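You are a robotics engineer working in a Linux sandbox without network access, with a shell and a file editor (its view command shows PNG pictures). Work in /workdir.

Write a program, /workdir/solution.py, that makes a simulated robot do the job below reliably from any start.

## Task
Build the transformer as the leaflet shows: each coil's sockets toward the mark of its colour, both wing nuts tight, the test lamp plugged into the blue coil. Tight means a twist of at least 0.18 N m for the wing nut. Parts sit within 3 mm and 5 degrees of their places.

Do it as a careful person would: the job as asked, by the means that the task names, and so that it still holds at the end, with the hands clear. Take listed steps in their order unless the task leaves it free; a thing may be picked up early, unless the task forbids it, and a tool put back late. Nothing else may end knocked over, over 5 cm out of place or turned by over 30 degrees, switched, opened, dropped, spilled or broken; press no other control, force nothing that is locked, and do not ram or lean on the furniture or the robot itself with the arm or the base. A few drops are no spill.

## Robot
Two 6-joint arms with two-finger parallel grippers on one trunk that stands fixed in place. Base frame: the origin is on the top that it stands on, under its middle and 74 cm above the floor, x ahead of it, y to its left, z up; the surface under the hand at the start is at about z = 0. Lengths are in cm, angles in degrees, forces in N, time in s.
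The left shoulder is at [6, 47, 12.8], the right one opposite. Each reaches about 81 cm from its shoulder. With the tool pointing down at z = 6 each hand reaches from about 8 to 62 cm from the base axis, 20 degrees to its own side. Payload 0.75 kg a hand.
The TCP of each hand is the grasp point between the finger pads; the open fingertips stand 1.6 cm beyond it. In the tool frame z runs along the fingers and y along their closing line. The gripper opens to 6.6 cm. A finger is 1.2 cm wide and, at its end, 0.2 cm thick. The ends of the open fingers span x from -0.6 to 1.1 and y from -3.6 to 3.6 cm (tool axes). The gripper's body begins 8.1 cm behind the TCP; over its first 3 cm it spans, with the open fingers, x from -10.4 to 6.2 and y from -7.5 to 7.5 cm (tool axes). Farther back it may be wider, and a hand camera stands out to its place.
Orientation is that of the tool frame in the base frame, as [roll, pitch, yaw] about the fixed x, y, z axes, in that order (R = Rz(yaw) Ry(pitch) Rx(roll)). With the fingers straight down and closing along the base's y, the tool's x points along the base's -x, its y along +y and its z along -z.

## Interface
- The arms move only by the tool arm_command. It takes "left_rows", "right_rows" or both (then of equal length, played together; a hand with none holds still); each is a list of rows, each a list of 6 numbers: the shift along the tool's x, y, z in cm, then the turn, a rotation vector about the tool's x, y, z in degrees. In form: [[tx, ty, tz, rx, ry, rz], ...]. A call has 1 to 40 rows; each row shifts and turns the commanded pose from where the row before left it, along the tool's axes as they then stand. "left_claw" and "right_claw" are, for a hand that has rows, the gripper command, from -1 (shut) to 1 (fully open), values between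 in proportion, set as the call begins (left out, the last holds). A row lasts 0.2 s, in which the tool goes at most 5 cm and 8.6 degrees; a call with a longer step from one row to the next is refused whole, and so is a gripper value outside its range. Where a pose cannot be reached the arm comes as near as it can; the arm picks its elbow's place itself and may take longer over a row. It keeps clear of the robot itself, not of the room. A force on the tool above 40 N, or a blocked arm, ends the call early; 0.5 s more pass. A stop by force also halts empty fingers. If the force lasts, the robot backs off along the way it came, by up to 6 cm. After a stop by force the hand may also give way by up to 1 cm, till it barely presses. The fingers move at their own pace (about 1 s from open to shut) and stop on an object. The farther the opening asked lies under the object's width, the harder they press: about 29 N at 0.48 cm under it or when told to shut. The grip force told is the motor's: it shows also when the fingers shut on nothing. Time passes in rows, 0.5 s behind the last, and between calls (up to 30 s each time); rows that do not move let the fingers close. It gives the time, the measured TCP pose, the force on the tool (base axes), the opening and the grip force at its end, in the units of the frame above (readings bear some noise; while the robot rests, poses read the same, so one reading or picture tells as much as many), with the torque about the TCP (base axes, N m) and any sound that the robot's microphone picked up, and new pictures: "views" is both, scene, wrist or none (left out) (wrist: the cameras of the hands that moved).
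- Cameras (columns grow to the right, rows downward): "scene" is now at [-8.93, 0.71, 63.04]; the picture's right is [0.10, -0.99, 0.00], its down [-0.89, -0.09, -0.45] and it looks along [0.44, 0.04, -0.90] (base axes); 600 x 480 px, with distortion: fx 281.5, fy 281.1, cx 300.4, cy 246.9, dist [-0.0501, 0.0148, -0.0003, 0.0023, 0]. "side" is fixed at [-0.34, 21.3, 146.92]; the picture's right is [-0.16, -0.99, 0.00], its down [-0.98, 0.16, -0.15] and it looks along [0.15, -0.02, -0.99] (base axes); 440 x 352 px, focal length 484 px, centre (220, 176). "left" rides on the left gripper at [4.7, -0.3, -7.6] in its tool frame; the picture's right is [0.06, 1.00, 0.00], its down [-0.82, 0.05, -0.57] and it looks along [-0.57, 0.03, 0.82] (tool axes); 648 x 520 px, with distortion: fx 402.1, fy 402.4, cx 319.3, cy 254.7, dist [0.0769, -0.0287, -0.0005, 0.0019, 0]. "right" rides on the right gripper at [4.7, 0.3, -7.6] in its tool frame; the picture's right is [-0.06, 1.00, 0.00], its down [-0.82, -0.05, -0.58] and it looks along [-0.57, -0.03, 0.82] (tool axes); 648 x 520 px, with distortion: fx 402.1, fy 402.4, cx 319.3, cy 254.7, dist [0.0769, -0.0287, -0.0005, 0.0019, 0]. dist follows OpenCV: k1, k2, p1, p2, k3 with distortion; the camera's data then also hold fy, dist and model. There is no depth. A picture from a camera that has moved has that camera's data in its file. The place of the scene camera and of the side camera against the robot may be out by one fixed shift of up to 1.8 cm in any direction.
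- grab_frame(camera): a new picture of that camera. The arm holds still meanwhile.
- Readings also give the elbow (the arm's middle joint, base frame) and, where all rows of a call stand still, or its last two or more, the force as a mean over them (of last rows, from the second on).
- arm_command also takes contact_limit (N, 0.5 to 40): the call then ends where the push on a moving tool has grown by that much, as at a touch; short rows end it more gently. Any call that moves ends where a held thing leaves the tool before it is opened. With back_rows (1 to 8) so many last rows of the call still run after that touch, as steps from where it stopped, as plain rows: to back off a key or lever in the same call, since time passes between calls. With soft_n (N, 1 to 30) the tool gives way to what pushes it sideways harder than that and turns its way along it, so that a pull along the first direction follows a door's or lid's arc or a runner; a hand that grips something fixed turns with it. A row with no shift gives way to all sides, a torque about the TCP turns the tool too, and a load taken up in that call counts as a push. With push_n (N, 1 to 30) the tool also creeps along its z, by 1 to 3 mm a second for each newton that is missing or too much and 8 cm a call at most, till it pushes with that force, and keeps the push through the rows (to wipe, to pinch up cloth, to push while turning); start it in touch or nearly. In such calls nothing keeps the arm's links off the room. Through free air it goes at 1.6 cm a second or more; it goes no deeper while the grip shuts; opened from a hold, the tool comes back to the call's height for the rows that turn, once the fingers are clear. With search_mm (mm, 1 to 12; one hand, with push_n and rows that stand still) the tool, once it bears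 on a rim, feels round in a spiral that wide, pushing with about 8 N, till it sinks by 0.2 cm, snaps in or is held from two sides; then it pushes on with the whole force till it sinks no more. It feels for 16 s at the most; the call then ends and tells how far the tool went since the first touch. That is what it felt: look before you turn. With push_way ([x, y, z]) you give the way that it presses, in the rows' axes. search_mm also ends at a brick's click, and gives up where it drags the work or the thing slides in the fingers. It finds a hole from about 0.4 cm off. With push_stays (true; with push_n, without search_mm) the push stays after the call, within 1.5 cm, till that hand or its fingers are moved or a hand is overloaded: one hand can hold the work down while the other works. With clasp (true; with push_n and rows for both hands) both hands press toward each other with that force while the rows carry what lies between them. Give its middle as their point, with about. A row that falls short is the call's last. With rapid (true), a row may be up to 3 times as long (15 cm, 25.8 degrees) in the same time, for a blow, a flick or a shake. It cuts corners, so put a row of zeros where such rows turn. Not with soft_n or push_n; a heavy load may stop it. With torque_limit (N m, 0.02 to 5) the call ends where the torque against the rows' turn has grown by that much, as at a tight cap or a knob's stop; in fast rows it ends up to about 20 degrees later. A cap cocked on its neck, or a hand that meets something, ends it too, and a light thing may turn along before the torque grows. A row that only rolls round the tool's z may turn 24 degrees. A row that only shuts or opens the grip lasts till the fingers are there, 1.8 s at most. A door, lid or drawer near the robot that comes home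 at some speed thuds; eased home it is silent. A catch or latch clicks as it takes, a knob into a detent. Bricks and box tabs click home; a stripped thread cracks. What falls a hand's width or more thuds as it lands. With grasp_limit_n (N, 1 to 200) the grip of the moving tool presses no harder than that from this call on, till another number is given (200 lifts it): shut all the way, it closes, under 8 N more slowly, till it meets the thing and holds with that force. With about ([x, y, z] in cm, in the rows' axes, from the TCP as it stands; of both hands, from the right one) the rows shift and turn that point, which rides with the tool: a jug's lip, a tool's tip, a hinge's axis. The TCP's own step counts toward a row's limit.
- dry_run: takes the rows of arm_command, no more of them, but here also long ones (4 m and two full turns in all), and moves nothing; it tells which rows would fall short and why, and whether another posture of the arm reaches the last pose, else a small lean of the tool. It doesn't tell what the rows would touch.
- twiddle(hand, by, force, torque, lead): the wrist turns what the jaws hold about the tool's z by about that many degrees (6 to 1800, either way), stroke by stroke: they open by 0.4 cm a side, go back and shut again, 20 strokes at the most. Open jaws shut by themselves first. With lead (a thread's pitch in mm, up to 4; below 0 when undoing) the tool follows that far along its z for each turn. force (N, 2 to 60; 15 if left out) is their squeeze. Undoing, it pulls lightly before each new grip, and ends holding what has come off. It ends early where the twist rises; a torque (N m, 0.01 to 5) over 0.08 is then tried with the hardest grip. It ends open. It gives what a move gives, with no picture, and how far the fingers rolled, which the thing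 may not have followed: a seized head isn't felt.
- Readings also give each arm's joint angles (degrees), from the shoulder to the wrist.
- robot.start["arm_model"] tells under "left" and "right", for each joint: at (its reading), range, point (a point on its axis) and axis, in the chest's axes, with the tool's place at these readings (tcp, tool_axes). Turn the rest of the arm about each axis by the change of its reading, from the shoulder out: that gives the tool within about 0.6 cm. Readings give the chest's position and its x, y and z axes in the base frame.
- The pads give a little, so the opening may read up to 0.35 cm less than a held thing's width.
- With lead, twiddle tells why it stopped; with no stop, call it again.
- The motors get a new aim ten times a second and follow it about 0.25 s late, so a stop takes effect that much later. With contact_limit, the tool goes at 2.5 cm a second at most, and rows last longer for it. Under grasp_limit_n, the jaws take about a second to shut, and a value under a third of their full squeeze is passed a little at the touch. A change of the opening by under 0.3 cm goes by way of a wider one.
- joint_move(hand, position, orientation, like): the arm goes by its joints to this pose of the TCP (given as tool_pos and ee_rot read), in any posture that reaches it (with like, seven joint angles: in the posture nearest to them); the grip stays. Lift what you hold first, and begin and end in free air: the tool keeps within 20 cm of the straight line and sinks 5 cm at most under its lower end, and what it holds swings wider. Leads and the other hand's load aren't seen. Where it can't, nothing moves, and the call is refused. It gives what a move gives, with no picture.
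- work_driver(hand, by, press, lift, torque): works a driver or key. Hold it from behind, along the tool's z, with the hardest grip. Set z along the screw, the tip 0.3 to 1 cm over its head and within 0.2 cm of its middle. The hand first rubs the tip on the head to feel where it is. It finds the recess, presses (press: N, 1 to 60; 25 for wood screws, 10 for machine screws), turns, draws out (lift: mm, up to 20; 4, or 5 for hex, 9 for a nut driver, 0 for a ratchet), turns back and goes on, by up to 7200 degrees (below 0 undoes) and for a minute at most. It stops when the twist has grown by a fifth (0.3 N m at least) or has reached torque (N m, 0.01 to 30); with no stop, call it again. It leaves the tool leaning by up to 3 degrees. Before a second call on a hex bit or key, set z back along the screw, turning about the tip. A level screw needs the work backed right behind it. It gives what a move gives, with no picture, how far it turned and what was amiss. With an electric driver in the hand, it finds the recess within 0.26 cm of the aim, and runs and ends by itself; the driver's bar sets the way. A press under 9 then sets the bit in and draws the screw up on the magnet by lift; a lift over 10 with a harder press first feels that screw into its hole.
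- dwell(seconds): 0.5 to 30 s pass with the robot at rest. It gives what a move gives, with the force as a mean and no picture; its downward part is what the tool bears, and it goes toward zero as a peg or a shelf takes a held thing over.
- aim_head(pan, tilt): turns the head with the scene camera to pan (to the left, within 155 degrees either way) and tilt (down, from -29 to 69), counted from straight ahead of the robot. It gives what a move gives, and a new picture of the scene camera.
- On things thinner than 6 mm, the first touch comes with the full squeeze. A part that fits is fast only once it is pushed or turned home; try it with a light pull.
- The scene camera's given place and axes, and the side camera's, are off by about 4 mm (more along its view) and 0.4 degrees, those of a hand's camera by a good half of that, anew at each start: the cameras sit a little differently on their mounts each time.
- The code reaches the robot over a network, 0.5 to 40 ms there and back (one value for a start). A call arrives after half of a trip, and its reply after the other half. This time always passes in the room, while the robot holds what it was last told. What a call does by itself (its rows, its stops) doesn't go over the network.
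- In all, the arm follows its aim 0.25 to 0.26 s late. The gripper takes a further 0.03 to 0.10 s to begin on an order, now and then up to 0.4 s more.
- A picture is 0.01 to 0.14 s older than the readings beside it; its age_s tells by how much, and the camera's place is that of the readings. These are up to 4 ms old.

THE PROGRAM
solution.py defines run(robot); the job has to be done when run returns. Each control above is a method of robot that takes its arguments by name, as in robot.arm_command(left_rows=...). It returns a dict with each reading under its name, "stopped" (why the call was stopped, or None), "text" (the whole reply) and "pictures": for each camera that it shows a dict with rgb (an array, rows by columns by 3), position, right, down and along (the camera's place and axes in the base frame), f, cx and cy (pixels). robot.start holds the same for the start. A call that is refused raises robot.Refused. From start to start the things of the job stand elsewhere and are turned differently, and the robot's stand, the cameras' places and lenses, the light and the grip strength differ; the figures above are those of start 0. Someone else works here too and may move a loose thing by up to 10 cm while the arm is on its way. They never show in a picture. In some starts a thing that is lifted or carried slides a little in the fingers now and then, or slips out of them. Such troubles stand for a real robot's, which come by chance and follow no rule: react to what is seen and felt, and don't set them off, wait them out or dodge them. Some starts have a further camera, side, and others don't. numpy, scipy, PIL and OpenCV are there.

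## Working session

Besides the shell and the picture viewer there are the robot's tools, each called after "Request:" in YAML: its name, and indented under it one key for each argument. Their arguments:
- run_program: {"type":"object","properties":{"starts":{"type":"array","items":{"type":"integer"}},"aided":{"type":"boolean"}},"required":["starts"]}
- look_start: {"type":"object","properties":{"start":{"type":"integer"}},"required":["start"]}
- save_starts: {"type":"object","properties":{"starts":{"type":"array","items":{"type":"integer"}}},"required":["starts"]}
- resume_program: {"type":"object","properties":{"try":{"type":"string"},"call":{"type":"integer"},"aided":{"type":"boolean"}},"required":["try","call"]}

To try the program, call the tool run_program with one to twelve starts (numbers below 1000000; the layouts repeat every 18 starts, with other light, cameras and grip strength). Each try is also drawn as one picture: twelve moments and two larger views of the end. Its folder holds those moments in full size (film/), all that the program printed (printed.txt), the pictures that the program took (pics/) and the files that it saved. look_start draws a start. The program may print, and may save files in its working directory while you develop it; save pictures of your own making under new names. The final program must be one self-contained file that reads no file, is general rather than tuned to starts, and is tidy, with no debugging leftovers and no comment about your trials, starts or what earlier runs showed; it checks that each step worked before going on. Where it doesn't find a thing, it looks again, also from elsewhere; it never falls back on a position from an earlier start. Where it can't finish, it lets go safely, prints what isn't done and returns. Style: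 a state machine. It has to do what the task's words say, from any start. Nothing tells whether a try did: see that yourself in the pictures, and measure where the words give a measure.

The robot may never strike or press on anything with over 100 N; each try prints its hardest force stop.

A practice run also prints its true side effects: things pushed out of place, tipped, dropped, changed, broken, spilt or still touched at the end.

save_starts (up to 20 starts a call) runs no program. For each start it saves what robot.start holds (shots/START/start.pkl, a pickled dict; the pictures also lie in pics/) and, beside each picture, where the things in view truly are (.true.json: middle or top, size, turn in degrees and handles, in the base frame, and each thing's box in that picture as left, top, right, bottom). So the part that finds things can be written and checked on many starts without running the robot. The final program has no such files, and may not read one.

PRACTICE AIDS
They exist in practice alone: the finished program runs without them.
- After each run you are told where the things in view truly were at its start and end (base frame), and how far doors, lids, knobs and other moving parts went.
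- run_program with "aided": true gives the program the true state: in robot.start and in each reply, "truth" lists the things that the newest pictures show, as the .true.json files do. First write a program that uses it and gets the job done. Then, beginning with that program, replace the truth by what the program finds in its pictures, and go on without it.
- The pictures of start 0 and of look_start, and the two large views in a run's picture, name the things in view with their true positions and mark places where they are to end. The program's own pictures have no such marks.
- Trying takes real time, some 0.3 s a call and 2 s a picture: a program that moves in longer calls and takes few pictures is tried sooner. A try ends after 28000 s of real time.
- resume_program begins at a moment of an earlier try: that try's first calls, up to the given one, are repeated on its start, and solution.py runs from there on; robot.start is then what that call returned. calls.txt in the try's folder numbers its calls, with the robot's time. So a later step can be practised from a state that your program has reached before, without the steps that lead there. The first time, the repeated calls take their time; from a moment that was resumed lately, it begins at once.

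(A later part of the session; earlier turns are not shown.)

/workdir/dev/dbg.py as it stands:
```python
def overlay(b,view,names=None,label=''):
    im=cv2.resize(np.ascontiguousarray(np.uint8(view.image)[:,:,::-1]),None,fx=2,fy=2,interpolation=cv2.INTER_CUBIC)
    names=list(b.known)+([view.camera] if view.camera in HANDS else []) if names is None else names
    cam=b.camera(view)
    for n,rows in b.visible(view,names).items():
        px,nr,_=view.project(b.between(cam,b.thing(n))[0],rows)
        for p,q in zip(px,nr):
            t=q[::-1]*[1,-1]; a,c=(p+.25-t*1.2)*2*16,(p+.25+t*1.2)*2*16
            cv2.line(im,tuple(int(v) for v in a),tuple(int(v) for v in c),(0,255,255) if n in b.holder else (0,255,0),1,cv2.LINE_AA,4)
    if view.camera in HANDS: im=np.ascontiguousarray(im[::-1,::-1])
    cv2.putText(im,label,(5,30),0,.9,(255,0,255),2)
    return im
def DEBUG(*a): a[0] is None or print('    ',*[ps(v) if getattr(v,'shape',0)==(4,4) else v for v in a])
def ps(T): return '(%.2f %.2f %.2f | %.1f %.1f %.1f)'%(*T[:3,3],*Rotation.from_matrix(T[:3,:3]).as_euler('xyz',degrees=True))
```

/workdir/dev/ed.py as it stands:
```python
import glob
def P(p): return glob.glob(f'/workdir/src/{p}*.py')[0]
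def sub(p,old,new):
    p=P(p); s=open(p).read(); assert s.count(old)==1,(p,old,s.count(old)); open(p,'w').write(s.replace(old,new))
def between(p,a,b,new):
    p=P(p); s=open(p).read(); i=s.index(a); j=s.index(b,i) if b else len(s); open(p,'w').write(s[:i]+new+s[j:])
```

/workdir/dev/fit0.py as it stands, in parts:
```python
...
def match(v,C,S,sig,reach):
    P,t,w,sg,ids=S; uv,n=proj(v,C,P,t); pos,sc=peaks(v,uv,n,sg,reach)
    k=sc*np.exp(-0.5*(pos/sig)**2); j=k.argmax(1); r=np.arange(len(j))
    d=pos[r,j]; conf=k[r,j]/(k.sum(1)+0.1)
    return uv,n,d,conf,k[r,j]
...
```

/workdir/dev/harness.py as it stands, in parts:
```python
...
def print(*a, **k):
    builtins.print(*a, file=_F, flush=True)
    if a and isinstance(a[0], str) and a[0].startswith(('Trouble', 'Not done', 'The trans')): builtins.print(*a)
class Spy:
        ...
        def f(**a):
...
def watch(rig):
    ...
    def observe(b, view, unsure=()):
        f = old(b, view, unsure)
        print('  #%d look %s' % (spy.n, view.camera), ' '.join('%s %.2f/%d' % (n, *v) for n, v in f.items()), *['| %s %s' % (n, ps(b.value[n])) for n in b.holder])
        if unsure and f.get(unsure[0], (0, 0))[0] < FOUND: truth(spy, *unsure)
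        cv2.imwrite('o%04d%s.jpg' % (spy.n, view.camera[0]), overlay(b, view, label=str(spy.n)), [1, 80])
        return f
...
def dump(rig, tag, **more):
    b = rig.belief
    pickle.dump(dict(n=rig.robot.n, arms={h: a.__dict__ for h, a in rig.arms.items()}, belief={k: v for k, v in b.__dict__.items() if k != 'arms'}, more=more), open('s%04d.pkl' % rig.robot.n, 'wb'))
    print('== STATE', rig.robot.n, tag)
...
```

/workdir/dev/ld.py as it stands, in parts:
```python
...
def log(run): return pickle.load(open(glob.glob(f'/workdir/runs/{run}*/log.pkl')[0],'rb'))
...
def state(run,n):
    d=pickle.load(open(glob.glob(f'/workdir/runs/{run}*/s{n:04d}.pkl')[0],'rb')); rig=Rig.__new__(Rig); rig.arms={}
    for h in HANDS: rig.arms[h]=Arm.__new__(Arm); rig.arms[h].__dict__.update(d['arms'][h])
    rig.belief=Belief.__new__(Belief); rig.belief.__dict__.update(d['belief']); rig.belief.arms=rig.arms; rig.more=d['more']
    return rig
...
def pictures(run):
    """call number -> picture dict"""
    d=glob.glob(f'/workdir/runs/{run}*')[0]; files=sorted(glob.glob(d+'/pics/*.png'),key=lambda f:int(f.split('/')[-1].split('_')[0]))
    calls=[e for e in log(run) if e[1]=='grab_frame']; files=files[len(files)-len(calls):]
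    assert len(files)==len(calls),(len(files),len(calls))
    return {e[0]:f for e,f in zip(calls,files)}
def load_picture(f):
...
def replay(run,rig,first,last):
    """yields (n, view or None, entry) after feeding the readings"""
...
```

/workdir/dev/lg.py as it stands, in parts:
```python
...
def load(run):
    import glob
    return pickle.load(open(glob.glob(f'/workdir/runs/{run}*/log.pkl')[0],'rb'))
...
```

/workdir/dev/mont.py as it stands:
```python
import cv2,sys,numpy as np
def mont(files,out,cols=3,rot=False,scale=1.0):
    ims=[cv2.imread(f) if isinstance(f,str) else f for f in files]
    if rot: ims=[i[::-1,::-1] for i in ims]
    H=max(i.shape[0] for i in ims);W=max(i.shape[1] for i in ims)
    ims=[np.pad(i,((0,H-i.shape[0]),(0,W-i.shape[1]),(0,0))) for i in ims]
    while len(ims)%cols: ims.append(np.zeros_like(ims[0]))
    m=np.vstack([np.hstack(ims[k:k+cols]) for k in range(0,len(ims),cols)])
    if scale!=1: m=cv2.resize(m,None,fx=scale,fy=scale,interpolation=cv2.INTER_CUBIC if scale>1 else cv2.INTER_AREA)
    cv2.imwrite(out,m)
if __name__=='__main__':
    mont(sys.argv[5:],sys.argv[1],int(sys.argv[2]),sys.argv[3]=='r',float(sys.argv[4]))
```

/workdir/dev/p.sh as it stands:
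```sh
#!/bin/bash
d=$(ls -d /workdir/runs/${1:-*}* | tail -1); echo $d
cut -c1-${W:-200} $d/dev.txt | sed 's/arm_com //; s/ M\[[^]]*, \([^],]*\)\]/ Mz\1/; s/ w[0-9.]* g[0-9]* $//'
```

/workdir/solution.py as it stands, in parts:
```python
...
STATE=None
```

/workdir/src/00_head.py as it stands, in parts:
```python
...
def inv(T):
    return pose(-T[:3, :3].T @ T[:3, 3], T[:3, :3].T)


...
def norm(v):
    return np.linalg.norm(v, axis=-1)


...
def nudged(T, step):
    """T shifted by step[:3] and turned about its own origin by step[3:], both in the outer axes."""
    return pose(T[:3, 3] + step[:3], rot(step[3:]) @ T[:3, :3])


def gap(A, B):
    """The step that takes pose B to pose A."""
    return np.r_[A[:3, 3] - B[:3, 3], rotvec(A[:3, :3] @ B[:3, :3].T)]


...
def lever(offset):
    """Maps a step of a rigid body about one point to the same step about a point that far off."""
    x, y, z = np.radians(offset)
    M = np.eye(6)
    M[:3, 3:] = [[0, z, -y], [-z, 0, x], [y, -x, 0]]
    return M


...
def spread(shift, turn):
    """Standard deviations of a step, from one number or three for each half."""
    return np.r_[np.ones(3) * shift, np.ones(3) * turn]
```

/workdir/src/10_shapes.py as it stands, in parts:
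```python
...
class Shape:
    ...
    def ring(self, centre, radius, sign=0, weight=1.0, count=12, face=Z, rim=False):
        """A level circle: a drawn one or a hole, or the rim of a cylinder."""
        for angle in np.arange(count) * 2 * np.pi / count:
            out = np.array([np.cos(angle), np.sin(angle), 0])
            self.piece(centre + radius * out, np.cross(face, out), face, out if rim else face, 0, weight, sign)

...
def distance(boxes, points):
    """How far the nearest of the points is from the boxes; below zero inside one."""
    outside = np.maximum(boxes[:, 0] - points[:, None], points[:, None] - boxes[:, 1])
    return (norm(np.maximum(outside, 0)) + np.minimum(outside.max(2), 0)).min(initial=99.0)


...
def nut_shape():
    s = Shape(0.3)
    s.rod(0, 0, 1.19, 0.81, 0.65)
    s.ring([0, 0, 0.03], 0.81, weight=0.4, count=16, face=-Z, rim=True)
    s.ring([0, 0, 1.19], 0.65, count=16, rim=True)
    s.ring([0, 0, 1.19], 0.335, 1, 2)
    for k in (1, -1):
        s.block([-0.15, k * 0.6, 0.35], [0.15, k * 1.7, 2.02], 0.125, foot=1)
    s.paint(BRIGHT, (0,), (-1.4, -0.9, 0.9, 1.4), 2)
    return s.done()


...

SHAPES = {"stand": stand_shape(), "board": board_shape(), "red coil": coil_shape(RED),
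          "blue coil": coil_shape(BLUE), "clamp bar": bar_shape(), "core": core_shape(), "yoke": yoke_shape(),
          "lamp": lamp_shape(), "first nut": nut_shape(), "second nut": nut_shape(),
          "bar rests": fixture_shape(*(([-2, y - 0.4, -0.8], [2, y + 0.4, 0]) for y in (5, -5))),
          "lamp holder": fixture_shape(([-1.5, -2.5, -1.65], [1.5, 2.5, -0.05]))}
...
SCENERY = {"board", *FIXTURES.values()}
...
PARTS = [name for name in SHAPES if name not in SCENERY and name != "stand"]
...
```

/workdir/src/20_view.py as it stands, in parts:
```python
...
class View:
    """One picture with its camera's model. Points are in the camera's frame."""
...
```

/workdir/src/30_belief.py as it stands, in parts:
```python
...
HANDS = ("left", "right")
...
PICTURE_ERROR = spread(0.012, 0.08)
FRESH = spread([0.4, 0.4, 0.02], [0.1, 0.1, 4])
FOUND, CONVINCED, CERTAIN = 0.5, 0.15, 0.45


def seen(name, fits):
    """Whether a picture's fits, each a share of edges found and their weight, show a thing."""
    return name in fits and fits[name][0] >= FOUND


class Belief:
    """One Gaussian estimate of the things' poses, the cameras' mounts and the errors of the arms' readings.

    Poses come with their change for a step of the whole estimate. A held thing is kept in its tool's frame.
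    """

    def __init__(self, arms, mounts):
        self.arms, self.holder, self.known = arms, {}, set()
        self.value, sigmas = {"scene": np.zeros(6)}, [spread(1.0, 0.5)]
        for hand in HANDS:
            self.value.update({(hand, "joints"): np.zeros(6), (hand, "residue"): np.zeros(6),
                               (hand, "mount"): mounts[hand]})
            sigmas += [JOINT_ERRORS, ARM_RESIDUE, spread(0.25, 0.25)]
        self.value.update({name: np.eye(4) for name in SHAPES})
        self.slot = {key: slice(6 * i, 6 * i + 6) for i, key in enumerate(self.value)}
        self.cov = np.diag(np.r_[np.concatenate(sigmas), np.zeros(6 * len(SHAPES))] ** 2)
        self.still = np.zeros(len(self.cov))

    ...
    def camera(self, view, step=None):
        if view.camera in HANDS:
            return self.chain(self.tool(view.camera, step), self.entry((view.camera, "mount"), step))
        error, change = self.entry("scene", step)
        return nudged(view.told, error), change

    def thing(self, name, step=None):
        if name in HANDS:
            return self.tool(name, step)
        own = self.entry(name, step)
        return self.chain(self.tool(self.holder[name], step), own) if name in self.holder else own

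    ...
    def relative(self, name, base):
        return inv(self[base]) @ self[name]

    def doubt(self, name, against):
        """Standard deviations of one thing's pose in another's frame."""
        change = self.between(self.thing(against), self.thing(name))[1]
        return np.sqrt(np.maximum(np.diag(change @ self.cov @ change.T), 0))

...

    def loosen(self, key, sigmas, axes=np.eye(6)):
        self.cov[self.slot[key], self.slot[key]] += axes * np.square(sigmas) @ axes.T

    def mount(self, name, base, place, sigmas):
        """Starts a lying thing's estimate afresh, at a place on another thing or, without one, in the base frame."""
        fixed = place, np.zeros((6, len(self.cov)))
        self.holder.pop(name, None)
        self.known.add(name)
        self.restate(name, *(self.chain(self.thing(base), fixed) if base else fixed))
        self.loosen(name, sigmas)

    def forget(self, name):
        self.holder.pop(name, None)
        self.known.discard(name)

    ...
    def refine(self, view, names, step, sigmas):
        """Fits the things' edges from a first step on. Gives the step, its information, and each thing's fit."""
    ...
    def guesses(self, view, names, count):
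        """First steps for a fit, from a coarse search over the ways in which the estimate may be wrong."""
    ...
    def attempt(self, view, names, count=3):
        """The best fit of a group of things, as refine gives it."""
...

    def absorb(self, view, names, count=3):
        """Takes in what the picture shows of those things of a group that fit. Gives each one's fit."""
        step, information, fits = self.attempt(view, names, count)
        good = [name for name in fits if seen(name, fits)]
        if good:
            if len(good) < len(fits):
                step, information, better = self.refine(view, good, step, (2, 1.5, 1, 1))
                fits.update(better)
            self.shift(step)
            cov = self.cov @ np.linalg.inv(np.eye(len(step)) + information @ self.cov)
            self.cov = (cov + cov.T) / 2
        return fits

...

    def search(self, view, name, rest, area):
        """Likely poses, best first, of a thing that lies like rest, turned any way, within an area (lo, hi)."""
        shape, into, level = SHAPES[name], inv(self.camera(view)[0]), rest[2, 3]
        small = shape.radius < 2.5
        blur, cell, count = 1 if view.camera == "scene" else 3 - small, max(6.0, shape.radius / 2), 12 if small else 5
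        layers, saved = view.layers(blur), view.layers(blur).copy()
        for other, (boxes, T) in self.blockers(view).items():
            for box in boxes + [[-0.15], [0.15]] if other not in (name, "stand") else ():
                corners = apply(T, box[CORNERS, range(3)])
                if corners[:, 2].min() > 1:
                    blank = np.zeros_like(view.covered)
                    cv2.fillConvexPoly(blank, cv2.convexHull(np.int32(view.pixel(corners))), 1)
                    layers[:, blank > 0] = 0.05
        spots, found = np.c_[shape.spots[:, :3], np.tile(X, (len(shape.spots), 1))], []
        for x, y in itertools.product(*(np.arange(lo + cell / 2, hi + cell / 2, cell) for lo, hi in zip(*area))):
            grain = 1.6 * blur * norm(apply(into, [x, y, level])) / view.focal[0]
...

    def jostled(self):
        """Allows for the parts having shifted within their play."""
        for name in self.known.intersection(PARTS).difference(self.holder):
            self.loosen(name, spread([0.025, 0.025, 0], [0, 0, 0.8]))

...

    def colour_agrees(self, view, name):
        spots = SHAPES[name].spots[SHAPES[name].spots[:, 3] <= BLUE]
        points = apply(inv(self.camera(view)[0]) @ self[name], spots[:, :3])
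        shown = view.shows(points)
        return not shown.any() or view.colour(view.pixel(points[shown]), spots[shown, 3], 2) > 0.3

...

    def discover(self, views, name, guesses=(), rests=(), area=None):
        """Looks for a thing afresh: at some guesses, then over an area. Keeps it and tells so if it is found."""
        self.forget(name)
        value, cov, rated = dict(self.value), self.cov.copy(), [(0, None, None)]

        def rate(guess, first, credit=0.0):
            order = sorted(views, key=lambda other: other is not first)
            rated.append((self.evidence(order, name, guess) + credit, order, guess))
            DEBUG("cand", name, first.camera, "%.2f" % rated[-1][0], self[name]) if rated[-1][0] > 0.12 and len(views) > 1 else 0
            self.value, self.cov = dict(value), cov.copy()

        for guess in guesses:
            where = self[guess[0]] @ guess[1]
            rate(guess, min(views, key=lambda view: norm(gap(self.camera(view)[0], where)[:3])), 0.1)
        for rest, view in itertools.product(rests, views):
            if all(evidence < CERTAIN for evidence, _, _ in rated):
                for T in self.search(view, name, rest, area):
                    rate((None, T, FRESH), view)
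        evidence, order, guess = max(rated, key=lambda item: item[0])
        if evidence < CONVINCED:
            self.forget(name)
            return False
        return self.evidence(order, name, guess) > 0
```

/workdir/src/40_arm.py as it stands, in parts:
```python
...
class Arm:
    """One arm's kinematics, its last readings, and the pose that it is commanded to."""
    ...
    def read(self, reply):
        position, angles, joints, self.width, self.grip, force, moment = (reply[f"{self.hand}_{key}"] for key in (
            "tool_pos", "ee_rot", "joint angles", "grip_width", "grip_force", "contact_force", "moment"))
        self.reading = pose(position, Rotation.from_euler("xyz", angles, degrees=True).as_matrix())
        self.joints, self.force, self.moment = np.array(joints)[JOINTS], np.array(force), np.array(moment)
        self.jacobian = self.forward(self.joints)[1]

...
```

View /tmp/m.jpg

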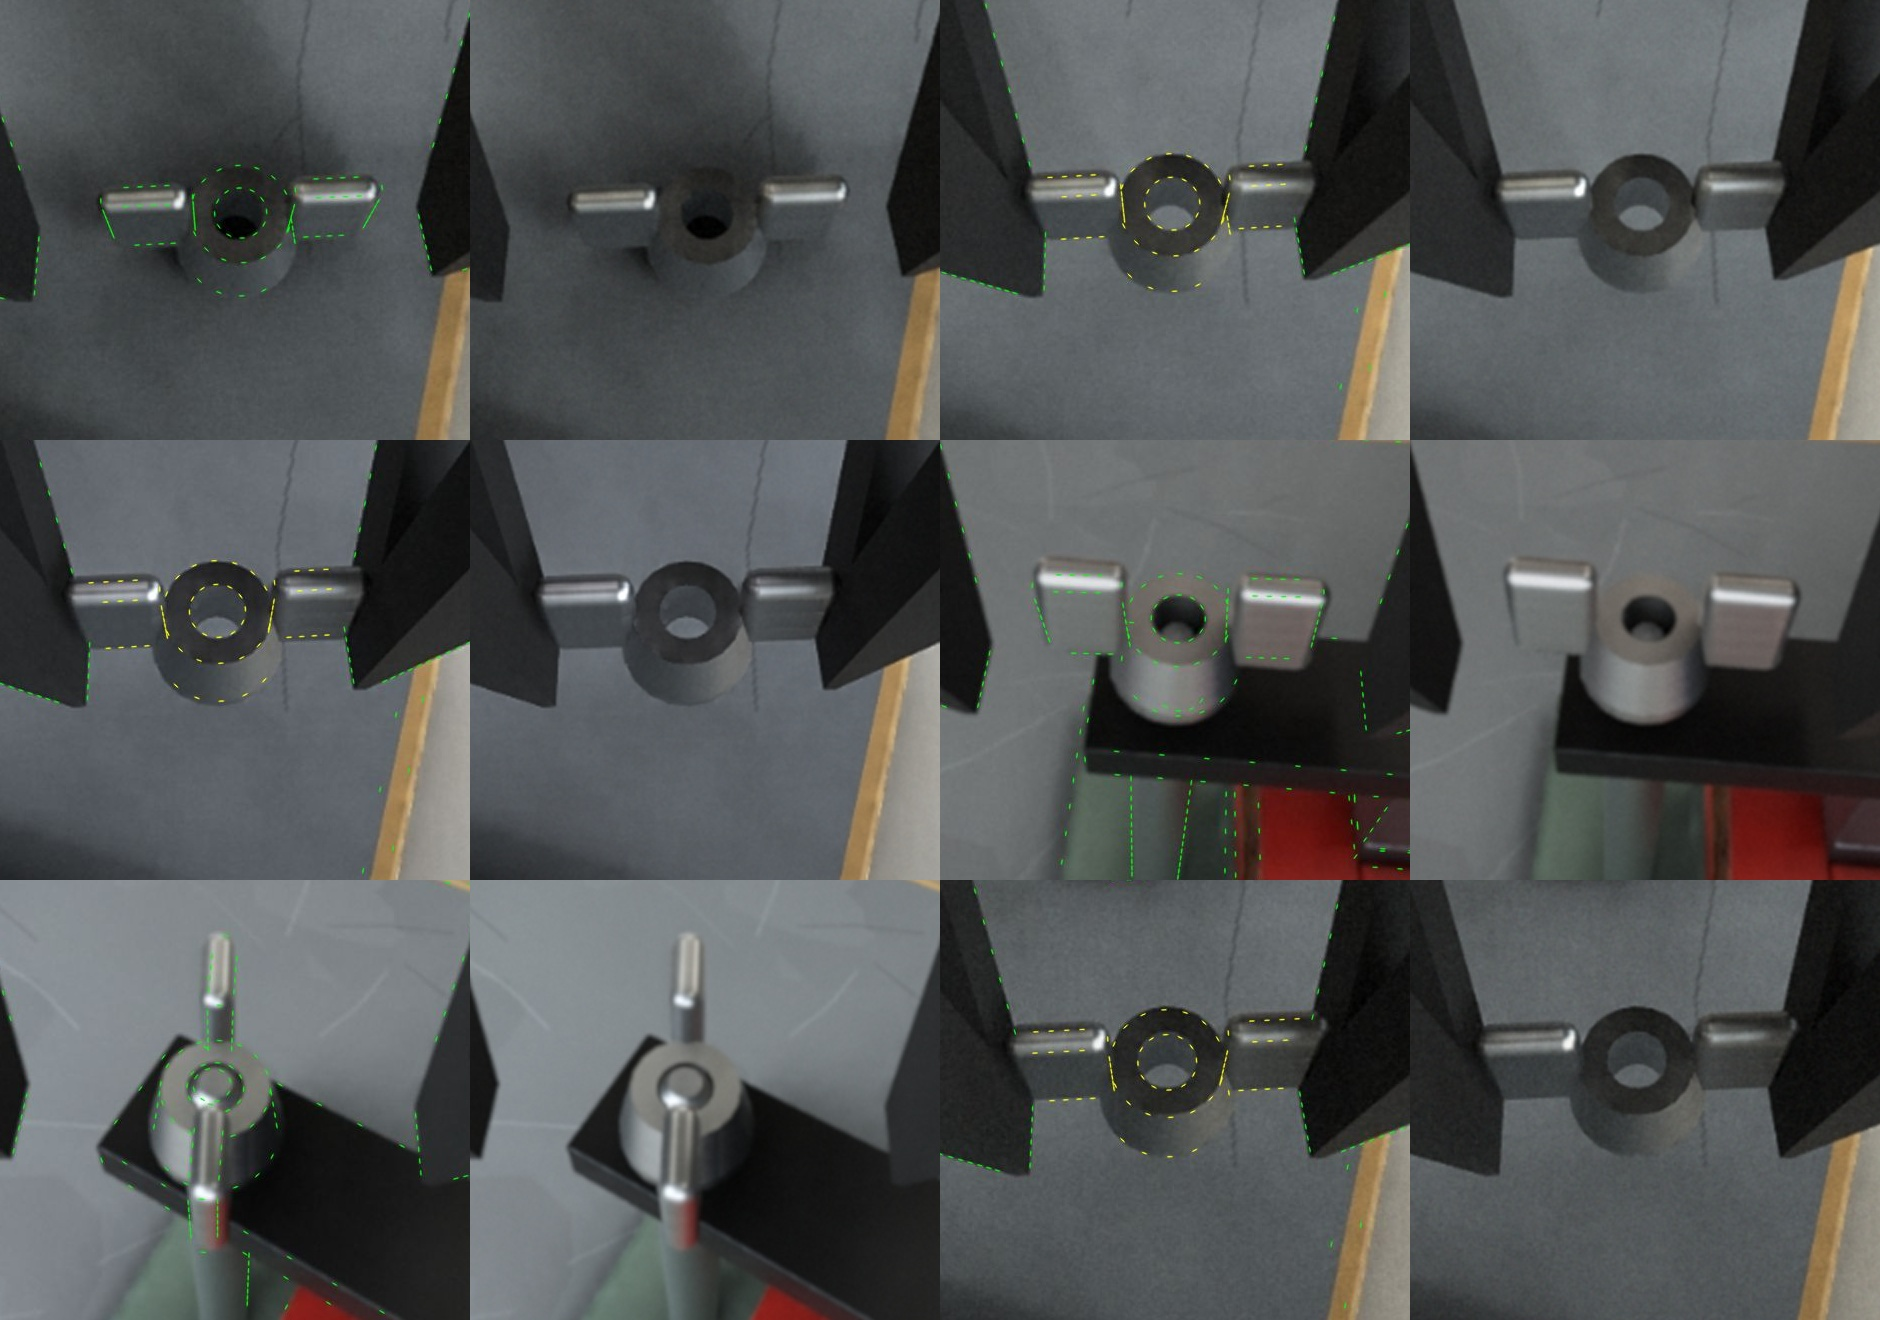

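```bash
cd /workdir && cp -r src /tmp/src_018 && cat > /tmp/e.py <<'E'
from ed import *
sub('10','s.ring([0, 0, 1.19], 0.335, 1, 2)','s.ring([0, 0, 1.19], 0.335, weight=1.5)')
sub('30','''FRESH = spread([0.4, 0.4, 0.02], [0.1, 0.1, 4])
FOUND, CONVINCED, CERTAIN = 0.5, 0.15, 0.45
''','''FRESH, FRESH_STAND = spread([0.4, 0.4, 0.02], [0.1, 0.1, 4]), spread([3, 3, 0.02], [0.1, 0.1, 4])
FOUND, WELL_FOUND = 0.5, 0.62
CONVINCED, CERTAIN = 0.15, 0.45
''')
sub('30','''class Belief:
''','''def pooled(fits, names):
    """The mean fit of some things and their whole weight."""
    shares, weights = np.reshape([fits[name] for name in names if name in fits], (-1, 2)).T
    return shares @ weights / max(weights.sum(), 1e-9), weights.sum()


class Belief:
''')
sub('30','self.arms, self.holder, self.known = arms, {}, set()','self.arms, self.holder, self.known, self.ghosts = arms, {}, set(), []')
between('30','    def loosen(self','    def mount(self','''    def leeway(self, sigmas, axes):
        """The covariance of one step that several entries share, each by a matrix of its own."""
        ways = np.zeros((len(self.cov), 6))
        for key, matrix in axes.items():
            ways[self.slot[key]] = matrix
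        return ways * np.square(sigmas) @ ways.T

    def loosen(self, key, sigmas):
        self.cov = self.cov + self.leeway(sigmas, {key: np.eye(6)})

    def work(self):
        """The stand and the parts that rest on it."""
        parts = self.known.intersection(PARTS).difference(self.holder)
        return ["stand"] + [name for name in parts if distance(
            np.array([[SHAPES["stand"].lo, SHAPES["stand"].hi]]), self.relative(name, "stand")[None, :3, 3]) < 0]

    def sway(self, shift, turn):
        """The covariance of the work sliding on the board as one."""
        axes = {name: lever(self[name][:3, 3] - self["stand"][:3, 3]) for name in self.work()}
        return self.leeway(spread([shift, shift, 0], [0, 0, turn]), axes)

    def jostled(self):
        """Allows for the work having been pushed, and for its parts having shifted within their play."""
        self.cov = self.cov + self.sway(0.04, 0.3)
        for name in self.work()[1:]:
            self.loosen(name, spread([0.025, 0.025, 0], [0, 0, 0.8]))

''')
between('30','    def absorb(self','    def search(self','''    def absorb(self, view, names, count=3, leeways=(), rate=None):
        """Takes in what the picture shows of those things of a group that fit. Gives each one's fit.

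        While rate finds the fits poor, it tries ever wider leeways, each with a penalty, and keeps the best.
        """
        cov, tried = self.cov, []
        for penalty, leeway in ((0, 0), *leeways):
            self.cov = cov + leeway
            result = self.attempt(view, names, max(count, 8 * bool(penalty)))
            tried.append((rate(result[2]) - penalty if rate else 1, self.cov, result))
            if tried[-1][0] > WELL_FOUND:
                break
        _, self.cov, (step, information, fits) = max(tried, key=lambda item: item[0])
        DEBUG("widened", view.camera, np.array([t[0] for t in tried])) if max(t[0] for t in tried) > tried[0][0] else 0
        good = [name for name in fits if seen(name, fits)]
        if good:
            if len(good) < len(fits):
                step, information, better = self.refine(view, good, step, (2, 1.5, 1, 1))
                fits.update(better)
            self.shift(step)
            cov = self.cov @ np.linalg.inv(np.eye(len(step)) + information @ self.cov)
            self.cov = (cov + cov.T) / 2
        return fits

    def observe(self, view, unsure=()):
        """Fits a picture: first the things that lie where they did, then each unsure one by itself."""
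        def rate(fits):
            fit, weight = pooled(fits, work)
            return fit if weight > 25 else FOUND

        unsure, work = [name for name in unsure if name in self.known], self.work()
        own = {(view.camera, "residue") if view.camera in HANDS else view.camera: np.eye(6)}
        leeways = [(penalty, self.sway(shift, turn) + self.leeway(spread(shift, turn), own))
                   for penalty, shift, turn in ((0.05, 0.15, 0.5), (0.1, 0.6, 1.5))]
        lying = [name for name in SHAPES if name in self.known - {*SCENERY, *unsure, *self.holder}]
        fits = self.absorb(view, lying, 3, leeways, rate)
        for name in unsure:
            fits.update(self.absorb(view, [name], 5))
        return fits

    def follow(self, view, name, shift, turn):
        """Fits a held thing. If it fits badly, it may have slid or swung between the fingers. Gives its fit."""
        self.loosen(name, spread([shift, 0.25 * shift, shift], [0.4 * turn, turn, 0.4 * turn]))
        pivot = {name: lever(self.value[name][:3, 3] - Z)}
        leeways = [(penalty, self.leeway(spread([slide, 0, slide], [0, swing, 0]), pivot))
                   for penalty, slide, swing in ((0.04, 0.3, 4), (0.07, 0.8, 6), (0.08, 0.5, 15))]
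        return self.absorb(view, [name], 8, leeways, lambda fits: pooled(fits, [name])[0])

''')
between('30','    def jostled(self):\n        """Allows for the parts','    def colour_agrees','')
sub('30','if other not in (name, "stand") else ()','if other not in (name, "stand", *SCENERY) else ()')
between('30','    def discover(self',None,'''    def note_ghost(self, name):
        """Notes that a thing's place didn't stand a closer look, which counts against finding it there again."""
        self.ghosts.append((SHAPES[name].weight, self[name][:3, 3]))

    def discover(self, views, name, guesses=(), rests=()):
        """Looks for a thing afresh: at some guesses, then at rests, each with its area. Tells if it is found."""
        self.forget(name)
        value, cov, rated = dict(self.value), self.cov.copy(), [(0, None, None)]

        def rate(guess, first, credit=0.0):
            order = sorted(views, key=lambda other: other is not first)
            credit += self.evidence(order, name, guess)
            ghosts = sum(kind == SHAPES[name].weight and norm(self[name][:3, 3] - p) < 1 for kind, p in self.ghosts)
            rated.append((credit - 0.12 * ghosts, order, guess))
            DEBUG("cand", name, first.camera, "%.2f" % rated[-1][0], self[name]) if rated[-1][0] > max(0.12, max(r[0] for r in rated[:-1]) + .02) and len(views) > 1 else 0
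            self.value, self.cov = dict(value), cov.copy()

        for guess in guesses:
            where = self[guess[0]] @ guess[1]
            rate(guess, min(views, key=lambda view: norm(gap(self.camera(view)[0], where)[:3])), 0.1)
        for (rest, area), view in itertools.product(rests, views):
            if all(evidence < CERTAIN for evidence, _, _ in rated):
                for T in self.search(view, name, rest, area):
                    rate((None, T, FRESH_STAND) if name == "stand" else ("stand", inv(self["stand"]) @ T, FRESH), view)
        evidence, order, guess = max(rated, key=lambda item: item[0])
        if evidence < CONVINCED:
            self.forget(name)
            return False
        return self.evidence(order, name, guess) > 0
''')
E
PYTHONPATH=dev python /tmp/e.py; sed -i "s/rig.belief.arms=rig.arms; rig.more/rig.belief.arms=rig.arms; rig.belief.__dict__.setdefault('ghosts',[]); rig.more/" dev/ld.py
cat > /tmp/a.py <<'E'
exec(open('/workdir/dev/ld.py').read())
def F(f): return ' '.join('%s %.2f/%d'%(k,*v) for k,v in f.items())
for st,n0,n1,name in ((0,19,27,'core'),(0,159,161,'red coil'),(6,19,28,'core'),(5,283,295,None)):
    run='018_start%d'%st
    try: rig=state(run,n0)
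    except IndexError: print('no state',st,n0,sorted(f[-8:-4] for f in glob.glob(f'/workdir/runs/{run}/s0*.pkl'))); continue
    b=rig.belief
    for n,v,e in replay(run,rig,n0,n1):
        if v is not None and name:
            t0=time.time(); f=b.follow(v,name,0.08,1.5); g=b.observe(v)
            print(st,n,F(f),'|',F(g),ps(b.relative(name,'stand')),b.doubt(name,'stand'),'%.1fs'%(time.time()-t0))
E
OPENBLAS_NUM_THREADS=1 python /tmp/a.py
```

```text
     widened left [0.33 0.36 0.35]
0 21 core 0.67/58 | stand 0.41/66 blue coil 0.28/37 (0.03 0.37 3.31 | 1.7 0.4 0.2) [0.32 0.25 0.19 0.59 0.6  0.77] 1.0s
     widened left [0.31 0.38 0.46 0.42]
     widened left [0.3  0.25 0.48]
0 27 core 0.53/44 | stand 0.58/50 blue coil 0.75/21 (-0.92 -0.25 1.39 | -0.9 -15.8 0.4) [0.03 0.03 0.05 0.33 0.49 0.21] 1.2s
0 161 red coil 0.71/97 | stand 0.29/82 clamp bar 0.16/84 yoke 0.09/86 lamp 0.18/13 first nut 0.10/77 second nut 0.15/73 (0.12 3.19 8.19 | 0.4 0.3 0.1) [0.09 0.08 0.09 0.25 0.24 0.23] 1.5s
     widened left [0.41 0.57 0.4 ]
6 21 core 0.56/61 | stand 0.62/37 blue coil 0.81/73 (-1.13 0.62 3.04 | 1.3 2.2 0.7) [0.03 0.02 0.05 0.25 0.32 0.21] 1.3s
6 27 core 0.60/61 | stand 0.57/39 blue coil 0.81/40 (-1.02 0.34 2.43 | 0.0 0.7 -0.0) [0.02 0.02 0.04 0.22 0.29 0.19] 1.2s
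no state 5 283 ['0000', '0004', '0009', '0018', '0038', '0042', '0051', '0069', '0073', '0081', '0101', '0105', '0114', '0134', '0138', '0147', '0165', '0169', '0178', '0193', '0257', '0275', '0279', '0281', '0286', '0295', '0301', '0305', '0315', '0320', '0324', '0327', '0332', '0344', '0349', '0353', '0362', '0379', '0442', '0460', '0469', '0482', '0487', '0492']
```

```bash
cd /workdir && W=170 dev/p.sh 018_start6 | sed -n '/place core/,/release core/p' | grep -v "^  #[0-9]* [0-9]*s" | cut -c1-150 | head -40; cat > /tmp/a.py <<'E'
exec(open('/workdir/dev/ld.py').read())
def F(f): return ' '.join('%s %.2f/%d'%(k,*v) for k,v in f.items())
run='018_start0'; rig=state(run,159); b=rig.belief
for n,v,e in replay(run,rig,159,161):
    if v is not None:
        f=b.follow(v,'red coil',0.08,1.5)
        names=[n for n in SHAPES if n in b.known-{*SCENERY,*b.holder}]
        print(b.doubt('stand','left'))
        for s in b.guesses(v,names,4): print(F(b.refine(v,names,s,(4,3,2,1.5,1.2,1,1))[2]))
        print(names, b.work())
E
OPENBLAS_NUM_THREADS=1 python /tmp/a.py
```

```text
== STATE 19 place core
     held {'core': array([ 0.56, 61.1 ])}
  #21 look left stand 0.41/55 blue coil 0.40/64 | core (0.04 -3.71 5.66 | -179.9 -1.4 -179.9)
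     held {'core': array([ 0.6, 60.6])}
  #27 look left stand 0.42/57 blue coil 0.45/36 | core (0.04 -3.70 5.66 | -179.9 -1.5 -179.9)
     hover (-0.01 0.02 2.21 | 0.2 0.0 -0.3) [0.22 0.13 0.13 0.31 0.34 0.31]
     level (0.02 0.01 1.86 | 0.4 0.2 0.0)
     level (0.07 -0.07 1.84 | 0.2 0.0 -0.0)
     level (0.16 -0.18 1.83 | -0.4 -0.2 0.0)
     held {'core': array([ 0.58, 63.1 ])}
  #35 look left stand 0.34/57 blue coil 0.43/24 | core (-0.00 -3.68 6.01 | -179.1 -1.3 -179.1)
     end (0.22 -0.16 1.48 | 0.4 -0.4 -0.8)
     held {'core': array([ 0.57, 63.6 ])}
  #38 look left stand 0.33/58 blue coil 0.54/40 | core (0.00 -3.66 6.01 | -179.0 -1.4 -179.0)
     hover (-0.04 0.10 2.33 | 0.2 -1.3 0.4) [0.1  0.08 0.09 0.28 0.35 0.31]
     level (0.06 -0.09 1.92 | 0.1 -1.3 0.4)
     level (0.04 -0.10 1.65 | 0.3 -1.3 0.0)
     level (0.04 -0.11 1.65 | 0.3 -1.3 0.0)
     level (-0.00 -0.21 1.12 | -0.2 -1.4 0.2)
     level (-0.27 -0.22 0.52 | -0.3 0.4 -0.4)
     level (-0.23 -0.21 0.50 | -0.2 0.1 -0.0)
     level (-0.03 -0.33 0.54 | -0.8 -0.5 0.4)
     held {'core': array([ 0.56, 53.6 ])}
  #52 look left stand 0.56/43 blue coil 0.81/15 | core (0.07 -3.66 6.01 | -179.2 -2.1 -178.7)
     end (-0.55 -0.19 0.53 | -1.2 0.3 -0.4)
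     held {'core': array([ 0.6, 64.6])}
  #54 look left stand 0.65/67 blue coil 0.74/27 | core (0.12 -3.65 5.98 | -179.1 -2.6 -179.0)
     hover (0.14 -0.02 2.24 | 0.2 0.2 0.2) [0.03 0.03 0.04 0.21 0.28 0.18]
     level (0.04 -0.02 1.87 | 0.3 0.3 0.1)
     level (0.04 -0.09 1.70 | 0.2 0.3 -0.2)
     level (-0.02 -0.06 1.28 | 0.6 0.4 -0.2)
     level (0.02 -0.07 0.79 | -0.0 0.2 0.3)
     level (0.04 -0.07 0.47 | 0.2 0.3 0.0)
     level (0.17 -0.11 0.43 | -0.0 0.1 -0.2)
     level (0.45 -0.17 0.41 | -1.1 -0.3 0.1)
     held {'core': array([ 0.58, 64.1 ])}
  #64 look left stand 0.65/44 blue coil 0.82/11 | core (0.67 -3.61 5.69 | -178.6 -8.7 -178.9)
     end (-0.18 -0.13 0.70 | -0.7 5.9 -0.1)
     held {'core': array([ 0.57, 64.1 ])}
  #67 look left stand 0.68/67 blue coil 0.83/17 | core (0.63 -3.59 5.68 | -178.6 -8.1 -179.0)
[0.09 0.1  0.09 0.2  0.2  0.22]
stand 0.18/84 clamp bar 0.20/84 yoke 0.13/81 lamp 0.25/28 first nut 0.10/76 second nut 0.12/73
stand 0.22/84 clamp bar 0.19/84 yoke 0.12/76 lamp 0.16/23 first nut 0.10/77 second nut 0.07/73
stand 0.29/82 clamp bar 0.16/84 yoke 0.09/86 lamp 0.18/13 first nut 0.10/77 second nut 0.15/73
stand 0.18/84 clamp bar 0.20/84 yoke 0.13/81 lamp 0.25/28 first nut 0.10/76 second nut 0.12/73
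stand 0.18/84 clamp bar 0.20/84 yoke 0.13/81 lamp 0.25/28 first nut 0.10/76 second nut 0.12/73
['stand', 'blue coil', 'clamp bar', 'core', 'yoke', 'lamp', 'first nut', 'second nut'] ['stand', 'core']
```

```bash
cd /workdir && ls runs/018_start0/pics | grep png | head -12 | tr '\n' ' '; python - <<'E'
s=open('/workdir/dev/ld.py').read()
s=s.replace("calls=[e for e in log(run) if e[1]=='grab_frame']; files","calls=[e for e in log(run) if e[1] in ('grab_frame','aim_head')]; files")
s=s.replace("return {e[0]:f for e,f in zip(calls,files)}","return {e[0]:f for e,f in zip(calls,files) if e[1]=='grab_frame'}")
open('/workdir/dev/ld.py','w').write(s)
E
cat > /tmp/a.py <<'E'
exec(open('/workdir/dev/ld.py').read())
def F(f): return ' '.join('%s %.2f/%d'%(k,*v) for k,v in f.items())
for st,n0,n1,name in ((0,19,27,'core'),(0,159,161,'red coil'),(6,19,28,'core')):
    run='018_start%d'%st
    rig=state(run,n0); b=rig.belief
    for n,v,e in replay(run,rig,n0,n1):
        if v is not None and name:
            t0=time.time(); f=b.follow(v,name,0.08,1.5); g=b.observe(v)
            print(st,n,F(f),'|',F(g),ps(b.relative(name,'stand')),b.doubt(name,'stand'),'%.1fs'%(time.time()-t0))
E
OPENBLAS_NUM_THREADS=1 python /tmp/a.py
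```

```text
000_left.png 000_right.png 000_scene.png 000_side.png 003_scene.png 004_scene.png 008_left.png 009_right.png 010_scene.png 014_left.png 016_left.png 022_left.png      widened left [0.39 0.3  0.59]
0 21 core 0.64/58 | stand 0.69/36 blue coil 0.81/48 (-1.12 0.52 2.95 | 1.0 1.0 0.1) [0.03 0.02 0.05 0.27 0.41 0.21] 0.9s
0 27 core 0.67/57 | stand 0.72/39 blue coil 0.81/28 (-0.91 0.25 1.96 | 0.4 -0.2 -0.1) [0.02 0.02 0.04 0.23 0.34 0.18] 0.2s
     widened left [0.25 0.67]
0 161 red coil 0.71/97 | stand 0.72/74 clamp bar 0.90/85 yoke 0.85/76 lamp 0.86/13 first nut 0.67/76 second nut 0.65/74 (-0.22 3.22 8.01 | 1.2 0.5 -0.0) [0.03 0.03 0.03 0.19 0.2  0.17] 0.8s
     widened left [0.41 0.57 0.4 ]
6 21 core 0.56/61 | stand 0.62/37 blue coil 0.81/73 (-1.13 0.62 3.04 | 1.3 2.2 0.7) [0.03 0.02 0.05 0.25 0.32 0.21] 1.1s
6 27 core 0.60/61 | stand 0.57/39 blue coil 0.81/40 (-1.02 0.34 2.43 | 0.0 0.7 -0.0) [0.02 0.02 0.04 0.22 0.29 0.19] 1.0s
```

```bash
cd /workdir && cat > /tmp/mkset.py <<'E'
exec(open('/workdir/dev/ld.py').read())
DEBUG=lambda *a:0
out=[]
for st in (1,2,4,5,6,7,8):
    run='018_start%d'%st
    ns=sorted(int(f[-8:-4]) for f in glob.glob(f'/workdir/runs/{run}/s0*.pkl'))
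    for n0,n1 in zip(ns,ns[1:]):
        rig=state(run,n0); b=rig.belief; s=rig.more['state']; name=rig.more['job']['name']
        if s!='place': continue
        for n,v,e in replay(run,rig,n0,n1):
            if v is None: continue
            f=b.follow(v,name,.08,1.5); g=b.observe(v)
            print(st,n,name,np.round(f.get(name),2),np.round(pooled(g,b.work()),2))
            if seen(name,f) and pooled(g,b.work())[0]>.55:
                out.append((st,n,name,dict(v.__dict__,image=np.uint8(v.image),cache={}),{k:x for k,x in b.__dict__.items() if k!='arms'},{h:dict(a.__dict__) for h,a in rig.arms.items()}))
            break
pickle.dump(out,open('/tmp/set.pkl','wb')); print(len(out))
E
OPENBLAS_NUM_THREADS=1 python /tmp/mkset.py | tr '\n' ';'
cat > dev/bench.py <<'E'
exec(open('/workdir/dev/ld.py').read())
DEBUG=lambda *a:0
if len(sys.argv)>2: exec(open(sys.argv[2]).read())
rng=np.random.default_rng(1); res=collections.defaultdict(list); t0=time.time()
for st,n,name,vd,bd,ad in pickle.load(open('/tmp/set.pkl','rb')):
    v=View.__new__(View); v.__dict__.update(vd); v.image=np.float32(v.image); h=v.camera
    for rep in range(2):
        b=Belief.__new__(Belief); b.__dict__.update(pickle.loads(pickle.dumps(bd))); b.arms={}
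        for k in HANDS: b.arms[k]=Arm.__new__(Arm); b.arms[k].__dict__.update(ad[k])
        if sys.argv[1]=='arm':
            ref=b.relative(h,'stand'); s=spread(.5,1.2); b.value[h,'residue']=b.value[h,'residue']+s*rng.normal(size=6); b.loosen((h,'residue'),spread(.1,.25))
            f=b.observe(v); err=gap(b.relative(h,'stand'),ref); ok=norm(err[:3])<.2; claimed=pooled(f,b.work())[0]>=FOUND
        else:
            ref=b.value[name]; sl,sw=((.4,4),(.3,10))[rep]; step=lever(ref[:3,3]-Z)@(spread([sl,0,sl],[0,sw,0])*rng.normal(size=6)); b.value[name]=nudged(ref,step)
            f=b.follow(v,name,.08,1.5); err=gap(b.value[name],ref); ok=norm(err[:3])<.15 and norm(err[3:])<2.5; claimed=seen(name,f)
        res[name].append('ok' if ok else 'WRONG' if claimed else 'miss')
print({k:dict(collections.Counter(v)) for k,v in res.items()}); print(collections.Counter(sum(res.values(),[])),'%.0fs'%(time.time()-t0))
E
export OPENBLAS_NUM_THREADS=1; python dev/bench.py arm > /tmp/o1 & python dev/bench.py held > /tmp/o2; wait; cat /tmp/o1 /tmp/o2
```

```text
1 20 core [ 0.65 60.1 ] [ 0.7  53.32];1 52 red coil [ 0.62 97.6 ] [ 0.65 79.  ];1 83 blue coil [ 0.65 97.6 ] [ 0.69 26.9 ];1 124 yoke [ 0.77 69.  ] [  0.81 125.4 ];1 156 clamp bar [ 0.93 56.  ] [  0.87 133.  ];1 210 first nut [ 0.78 56.3 ] [  0.8 271.6];1 338 second nut [ 0.75 57.3 ] [  0.85 268.15];2 21 core [ 0.71 57.1 ] [ 0.79 56.82];2 56 red coil [ 0.74 97.6 ] [ 0.73 80.  ];2 90 blue coil [ 0.67 98.6 ] [ 0.61 11.4 ];2 129 yoke [ 0.73 70.  ] [  0.82 120.9 ];2 172 clamp bar [ 0.95 57.  ] [  0.87 134.1 ];2 226 first nut [ 0.76 49.5 ] [  0.65 159.96];2 333 second nut [ 0.75 49.6 ] [  0.82 284.45];2 440 lamp [ 0.92 16.9 ] [  0.77 320.27];4 37 core [ 0.72 57.6 ] [ 0.74 49.82];4 69 red coil [ 0.68 97.6 ] [ 0.71 67.5 ];4 105 blue coil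 [ 0.67 96.65] [0. 0.];4 166 yoke [ 0.77 68.5 ] [  0.79 120.  ];4 225 clamp bar [ 0.95 58.  ] [  0.89 129.5 ];4 254 first nut [ 0.72 61.3 ] [  0.81 296.15];4 377 second nut [ 0.81 49.5 ] [  0.8  271.55];4 484 lamp [ 0.86 16.9 ] [  0.79 336.65];5 20 core [ 0.72 60.6 ] [ 0.7  71.12];5 53 red coil [ 0.71 97.6 ] [ 0.66 85.5 ];5 83 blue coil [ 0.71 94.6 ] [ 0.59 39.45];5 116 yoke [ 0.76 69.  ] [  0.83 127.35];5 149 clamp bar [ 0.95 57.  ] [  0.88 142.9 ];5 180 first nut [ 0.75 56.3 ] [  0.83 299.  ];5 364 second nut [ 0.65 50.7 ] [  0.54 172.52];5 471 lamp [ 0.9 16.9] [  0.77 361.7 ];6 21 core [ 0.56 61.1 ] [ 0.62 37.92];6 89 red coil [ 0.69 97.6 ] [ 0.65 82.5 ];6 130 blue coil [ 0.67 95.6 ] [ 0.65 27.85];6 163 yoke [ 0.71 69.  ] [  0.79 130.15];6 198 clamp bar [ 0.95 57.  ] [  0.87 140.15];6 264 first nut [ 0.6 49.6] [  0.56 159.16];6 382 second nut [ 0.71 50.  ] [  0.79 315.75];6 491 lamp [ 0.86 16.8 ] [  0.78 266.47];7 20 core [ 0.71 59.1 ] [ 0.72 65.87];7 54 red coil [ 0.71 97.6 ] [ 0.72 85.  ];7 86 blue coil [ 0.68 96.1 ] [ 0.65 31.1 ];7 122 yoke [ 0.74 70.5 ] [  0.8 141.2];7 146 clamp bar [ 0.96 58.  ] [  0.9  149.95];7 173 first nut [ 0.77 50.  ] [  0.83 324.85];7 319 second nut [ 0.69 49.5 ] [  0.62 157.5 ];7 421 lamp [ 0.93 16.8 ] [  0.81 321.92];8 22 core [ 0.77 57.1 ] [ 0.74 54.67];8 57 red coil [ 0.68 96.6 ] [ 0.74 79.5 ];8 96 blue coil [ 0.72 96.6 ] [ 0.56 11.4 ];8 133 yoke [ 0.75 68.  ] [  0.83 122.1 ];8 165 clamp bar [ 0.97 57.  ] [  0.89 131.5 ];8 239 first nut [ 0.73 49.6 ] [  0.64 147.65];8 345 second nut [ 0.76 50.  ] [  0.8  291.15];8 448 lamp [ 0.89 16.8 ] [  0.78 321.25];53;{'core': {'WRONG': 7, 'ok': 7}, 'red coil': {'ok': 10, 'WRONG': 4}, 'blue coil': {'ok': 4, 'WRONG': 5, 'miss': 3}, 'yoke': {'ok': 14}, 'clamp bar': {'ok': 12, 'WRONG': 2}, 'first nut':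 {'ok': 11, 'WRONG': 3}, 'second nut': {'ok': 11, 'WRONG': 1}, 'lamp': {'ok': 12}}
Counter({'ok': 81, 'WRONG': 22, 'miss': 3}) 63s
{'core': {'ok': 14}, 'red coil': {'ok': 14}, 'blue coil': {'ok': 12}, 'yoke': {'ok': 13, 'WRONG': 1}, 'clamp bar': {'WRONG': 6, 'ok': 8}, 'first nut': {'ok': 10, 'WRONG': 4}, 'second nut': {'ok': 11, 'WRONG': 1}, 'lamp': {'ok': 4, 'WRONG': 8}}
Counter({'ok': 86, 'WRONG': 20}) 25s
```

```bash
cd /workdir && cat > dev/slides.py <<'E'
import re,sys,glob,numpy as np
for f in sorted(sum((glob.glob(f'/workdir/runs/{r}*/dev.txt') for r in sys.argv[1:]),[])):
    last=None; out=[]
    for l in open(f):
        if l.startswith('== STATE'):
            s=l.split()[3]
            if s=='pick': last=None
        if l.lstrip().startswith('grasp'): pass
        m=re.match(r'\s+#(\d+) look \w+ .*\| ([a-z ]+) \((.*)\|(.*)\)',l)
        if m:
            p=np.array(list(map(float,(m[3]+m[4]).split())))
            if last is not None and last[0]==m[2]:
                d=p-last[1]; d[3:]=(d[3:]+180)%360-180
                if np.abs(d[:3]).max()>.13 or np.abs(d[3:]).max()>2.5: out.append('#%s %s %s %s'%(m[1],s,m[2],' '.join('%.1f'%x for x in d)))
            last=m[2],p
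    print(f.split('/')[-2],'; '.join(out))
E
python dev/slides.py 018 014 015 016 017
```

```text
015_start3 #113 place blue coil 0.3 0.0 0.7 0.7 -0.1 0.3
016_start3 
017_start3 #401 place second nut 0.1 0.0 0.2 -0.4 -0.5 0.4; #412 place second nut 0.1 0.0 0.0 0.1 -2.6 1.2
018_start0 #38 place core -0.1 0.0 0.6 0.1 15.4 0.4; #44 place core -0.4 0.0 0.1 0.0 1.1 0.0; #104 place core -0.1 0.0 0.3 0.0 0.6 0.2; #129 place core 0.7 0.0 -0.3 0.3 -7.8 -0.1; #133 place core 0.0 0.0 -0.1 0.2 0.6 -0.2
018_start1 #124 place yoke 0.1 0.0 0.2 -2.0 0.5 0.2; #156 place clamp bar 0.1 0.0 0.2 -1.4 0.2 0.1
018_start2 #440 place lamp 0.1 0.0 -0.1 -0.1 1.4 -0.1
018_start4 #105 place blue coil 0.1 0.0 0.2 0.5 0.0 -0.1; #377 place second nut 0.0 0.0 0.2 -0.2 -2.3 0.2
018_start5 
018_start6 #35 place core -0.0 0.0 0.3 0.8 0.2 0.8; #64 place core 0.6 0.0 -0.3 0.5 -6.1 0.1; #246 put_down first nut 0.1 0.0 0.1 0.0 -1.3 0.4; #491 place lamp -0.8 -0.0 -0.7 0.5 -0.2 -0.1; #497 place lamp -0.6 0.0 0.6 -0.1 -6.5 0.0
018_start7 
018_start8 #197 put_down first nut 0.1 -0.0 -0.1 0.6 2.7 0.4
```

```bash
cd /workdir && W=150 dev/p.sh 018_start6 | sed -n '/pick lamp/,$p' | grep -v "^  #[0-9]* [0-9]*s\|TRUE core stand" | sed 's/look right.*|/|/' | cut -c1-110 | head -40; cat > /tmp/d.py <<'E'
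exec(open('/workdir/dev/ld.py').read())
ims=[]
for st,n,c in ((6,489,'r'),(6,491,'r'),(6,497,'r'),(1,439,'r')):
    run='018_start%d'%st
    o=cv2.imread(f'/workdir/runs/{run}/o{n:04d}{c}.jpg')
    ims+= [o[380:900,400:920]]
mont(ims,'/tmp/m.jpg',4)
E
python /tmp/d.py
```

```text
== STATE 479 pick lamp
  #481 look right lamp 0.93/32
  #483 look right lamp 0.69/27
     held {'lamp': array([ 0.72, 19.  ])}
  #489 | -179.9 9.1 0.4)
   TRUE test lamp [22.5, -27.2, 6.4] -90.0 1 [3.9, 8.9]
== STATE 489 place lamp
     held {'lamp': array([ 0.86, 16.8 ])}
  #491 | -179.4 8.9 0.3)
     held {'lamp': array([ 0.94, 16.8 ])}
  #497 | -179.5 2.4 0.3)
     hover (0.01 0.11 1.53 | -0.7 -0.6 -0.2) [0.07 0.07 0.08 0.86 1.25 0.57]
     level (0.10 -0.12 1.37 | -1.0 -0.6 -0.1)
     level (-0.07 -0.01 0.65 | -0.2 -0.7 -0.3)
     level (-0.05 -0.05 0.38 | 0.1 -0.8 0.0)
     level (0.03 -0.13 0.20 | 0.5 -0.8 -0.1)
     level (0.03 -0.11 0.24 | -0.3 -0.4 0.1)
     held {'lamp': array([ 0.89, 16.8 ])}
  #509 | -179.6 0.7 0.4)
     end (-0.02 -0.02 0.25 | -0.1 1.5 0.5)
   TRUE test lamp [22.6, -5.9, 7.7] 92.0 5 [5.2, 10.3]
== STATE 509 plug lamp
     held {'lamp': array([ 0.92, 16.8 ])}
  #510 | -179.8 -0.1 0.5)
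  #514 look right stand 0.85/91 red coil 0.76/119 blue coil 0.68/88 clamp bar 0.79/31 core 0.64/10 yoke 0.79/1
   TRUE test lamp [22.5, -6.0, 7.7] 93.0 0 [5.2, 10.1]
== STATE 514 confirm lamp
== STATE 514 choose lamp
== STATE 514 inspect lamp
  #519 look scene stand 0.53/193 red coil 0.65/141 blue coil 0.69/76 clamp bar 0.76/60 core 0.68/16 yoke 0.70/
  #519 look right stand 0.66/137 red coil 0.80/107 blue coil 0.76/66 clamp bar 0.68/52 yoke 0.63/13 lamp 0.63/
  #519 look left stand 0.60/151 red coil 0.77/125 blue coil 0.76/54 clamp bar 0.79/49 yoke 0.43/12 lamp 0.69/2
     support {'stand': 0.28, 'red coil': 0.88, 'blue coil': 0.47, 'clamp bar': 0.54, 'core': 0.04, 'yoke': 0.1
== STATE 519 finish lamp
The transformer is built.
cpu 94.034305954
```

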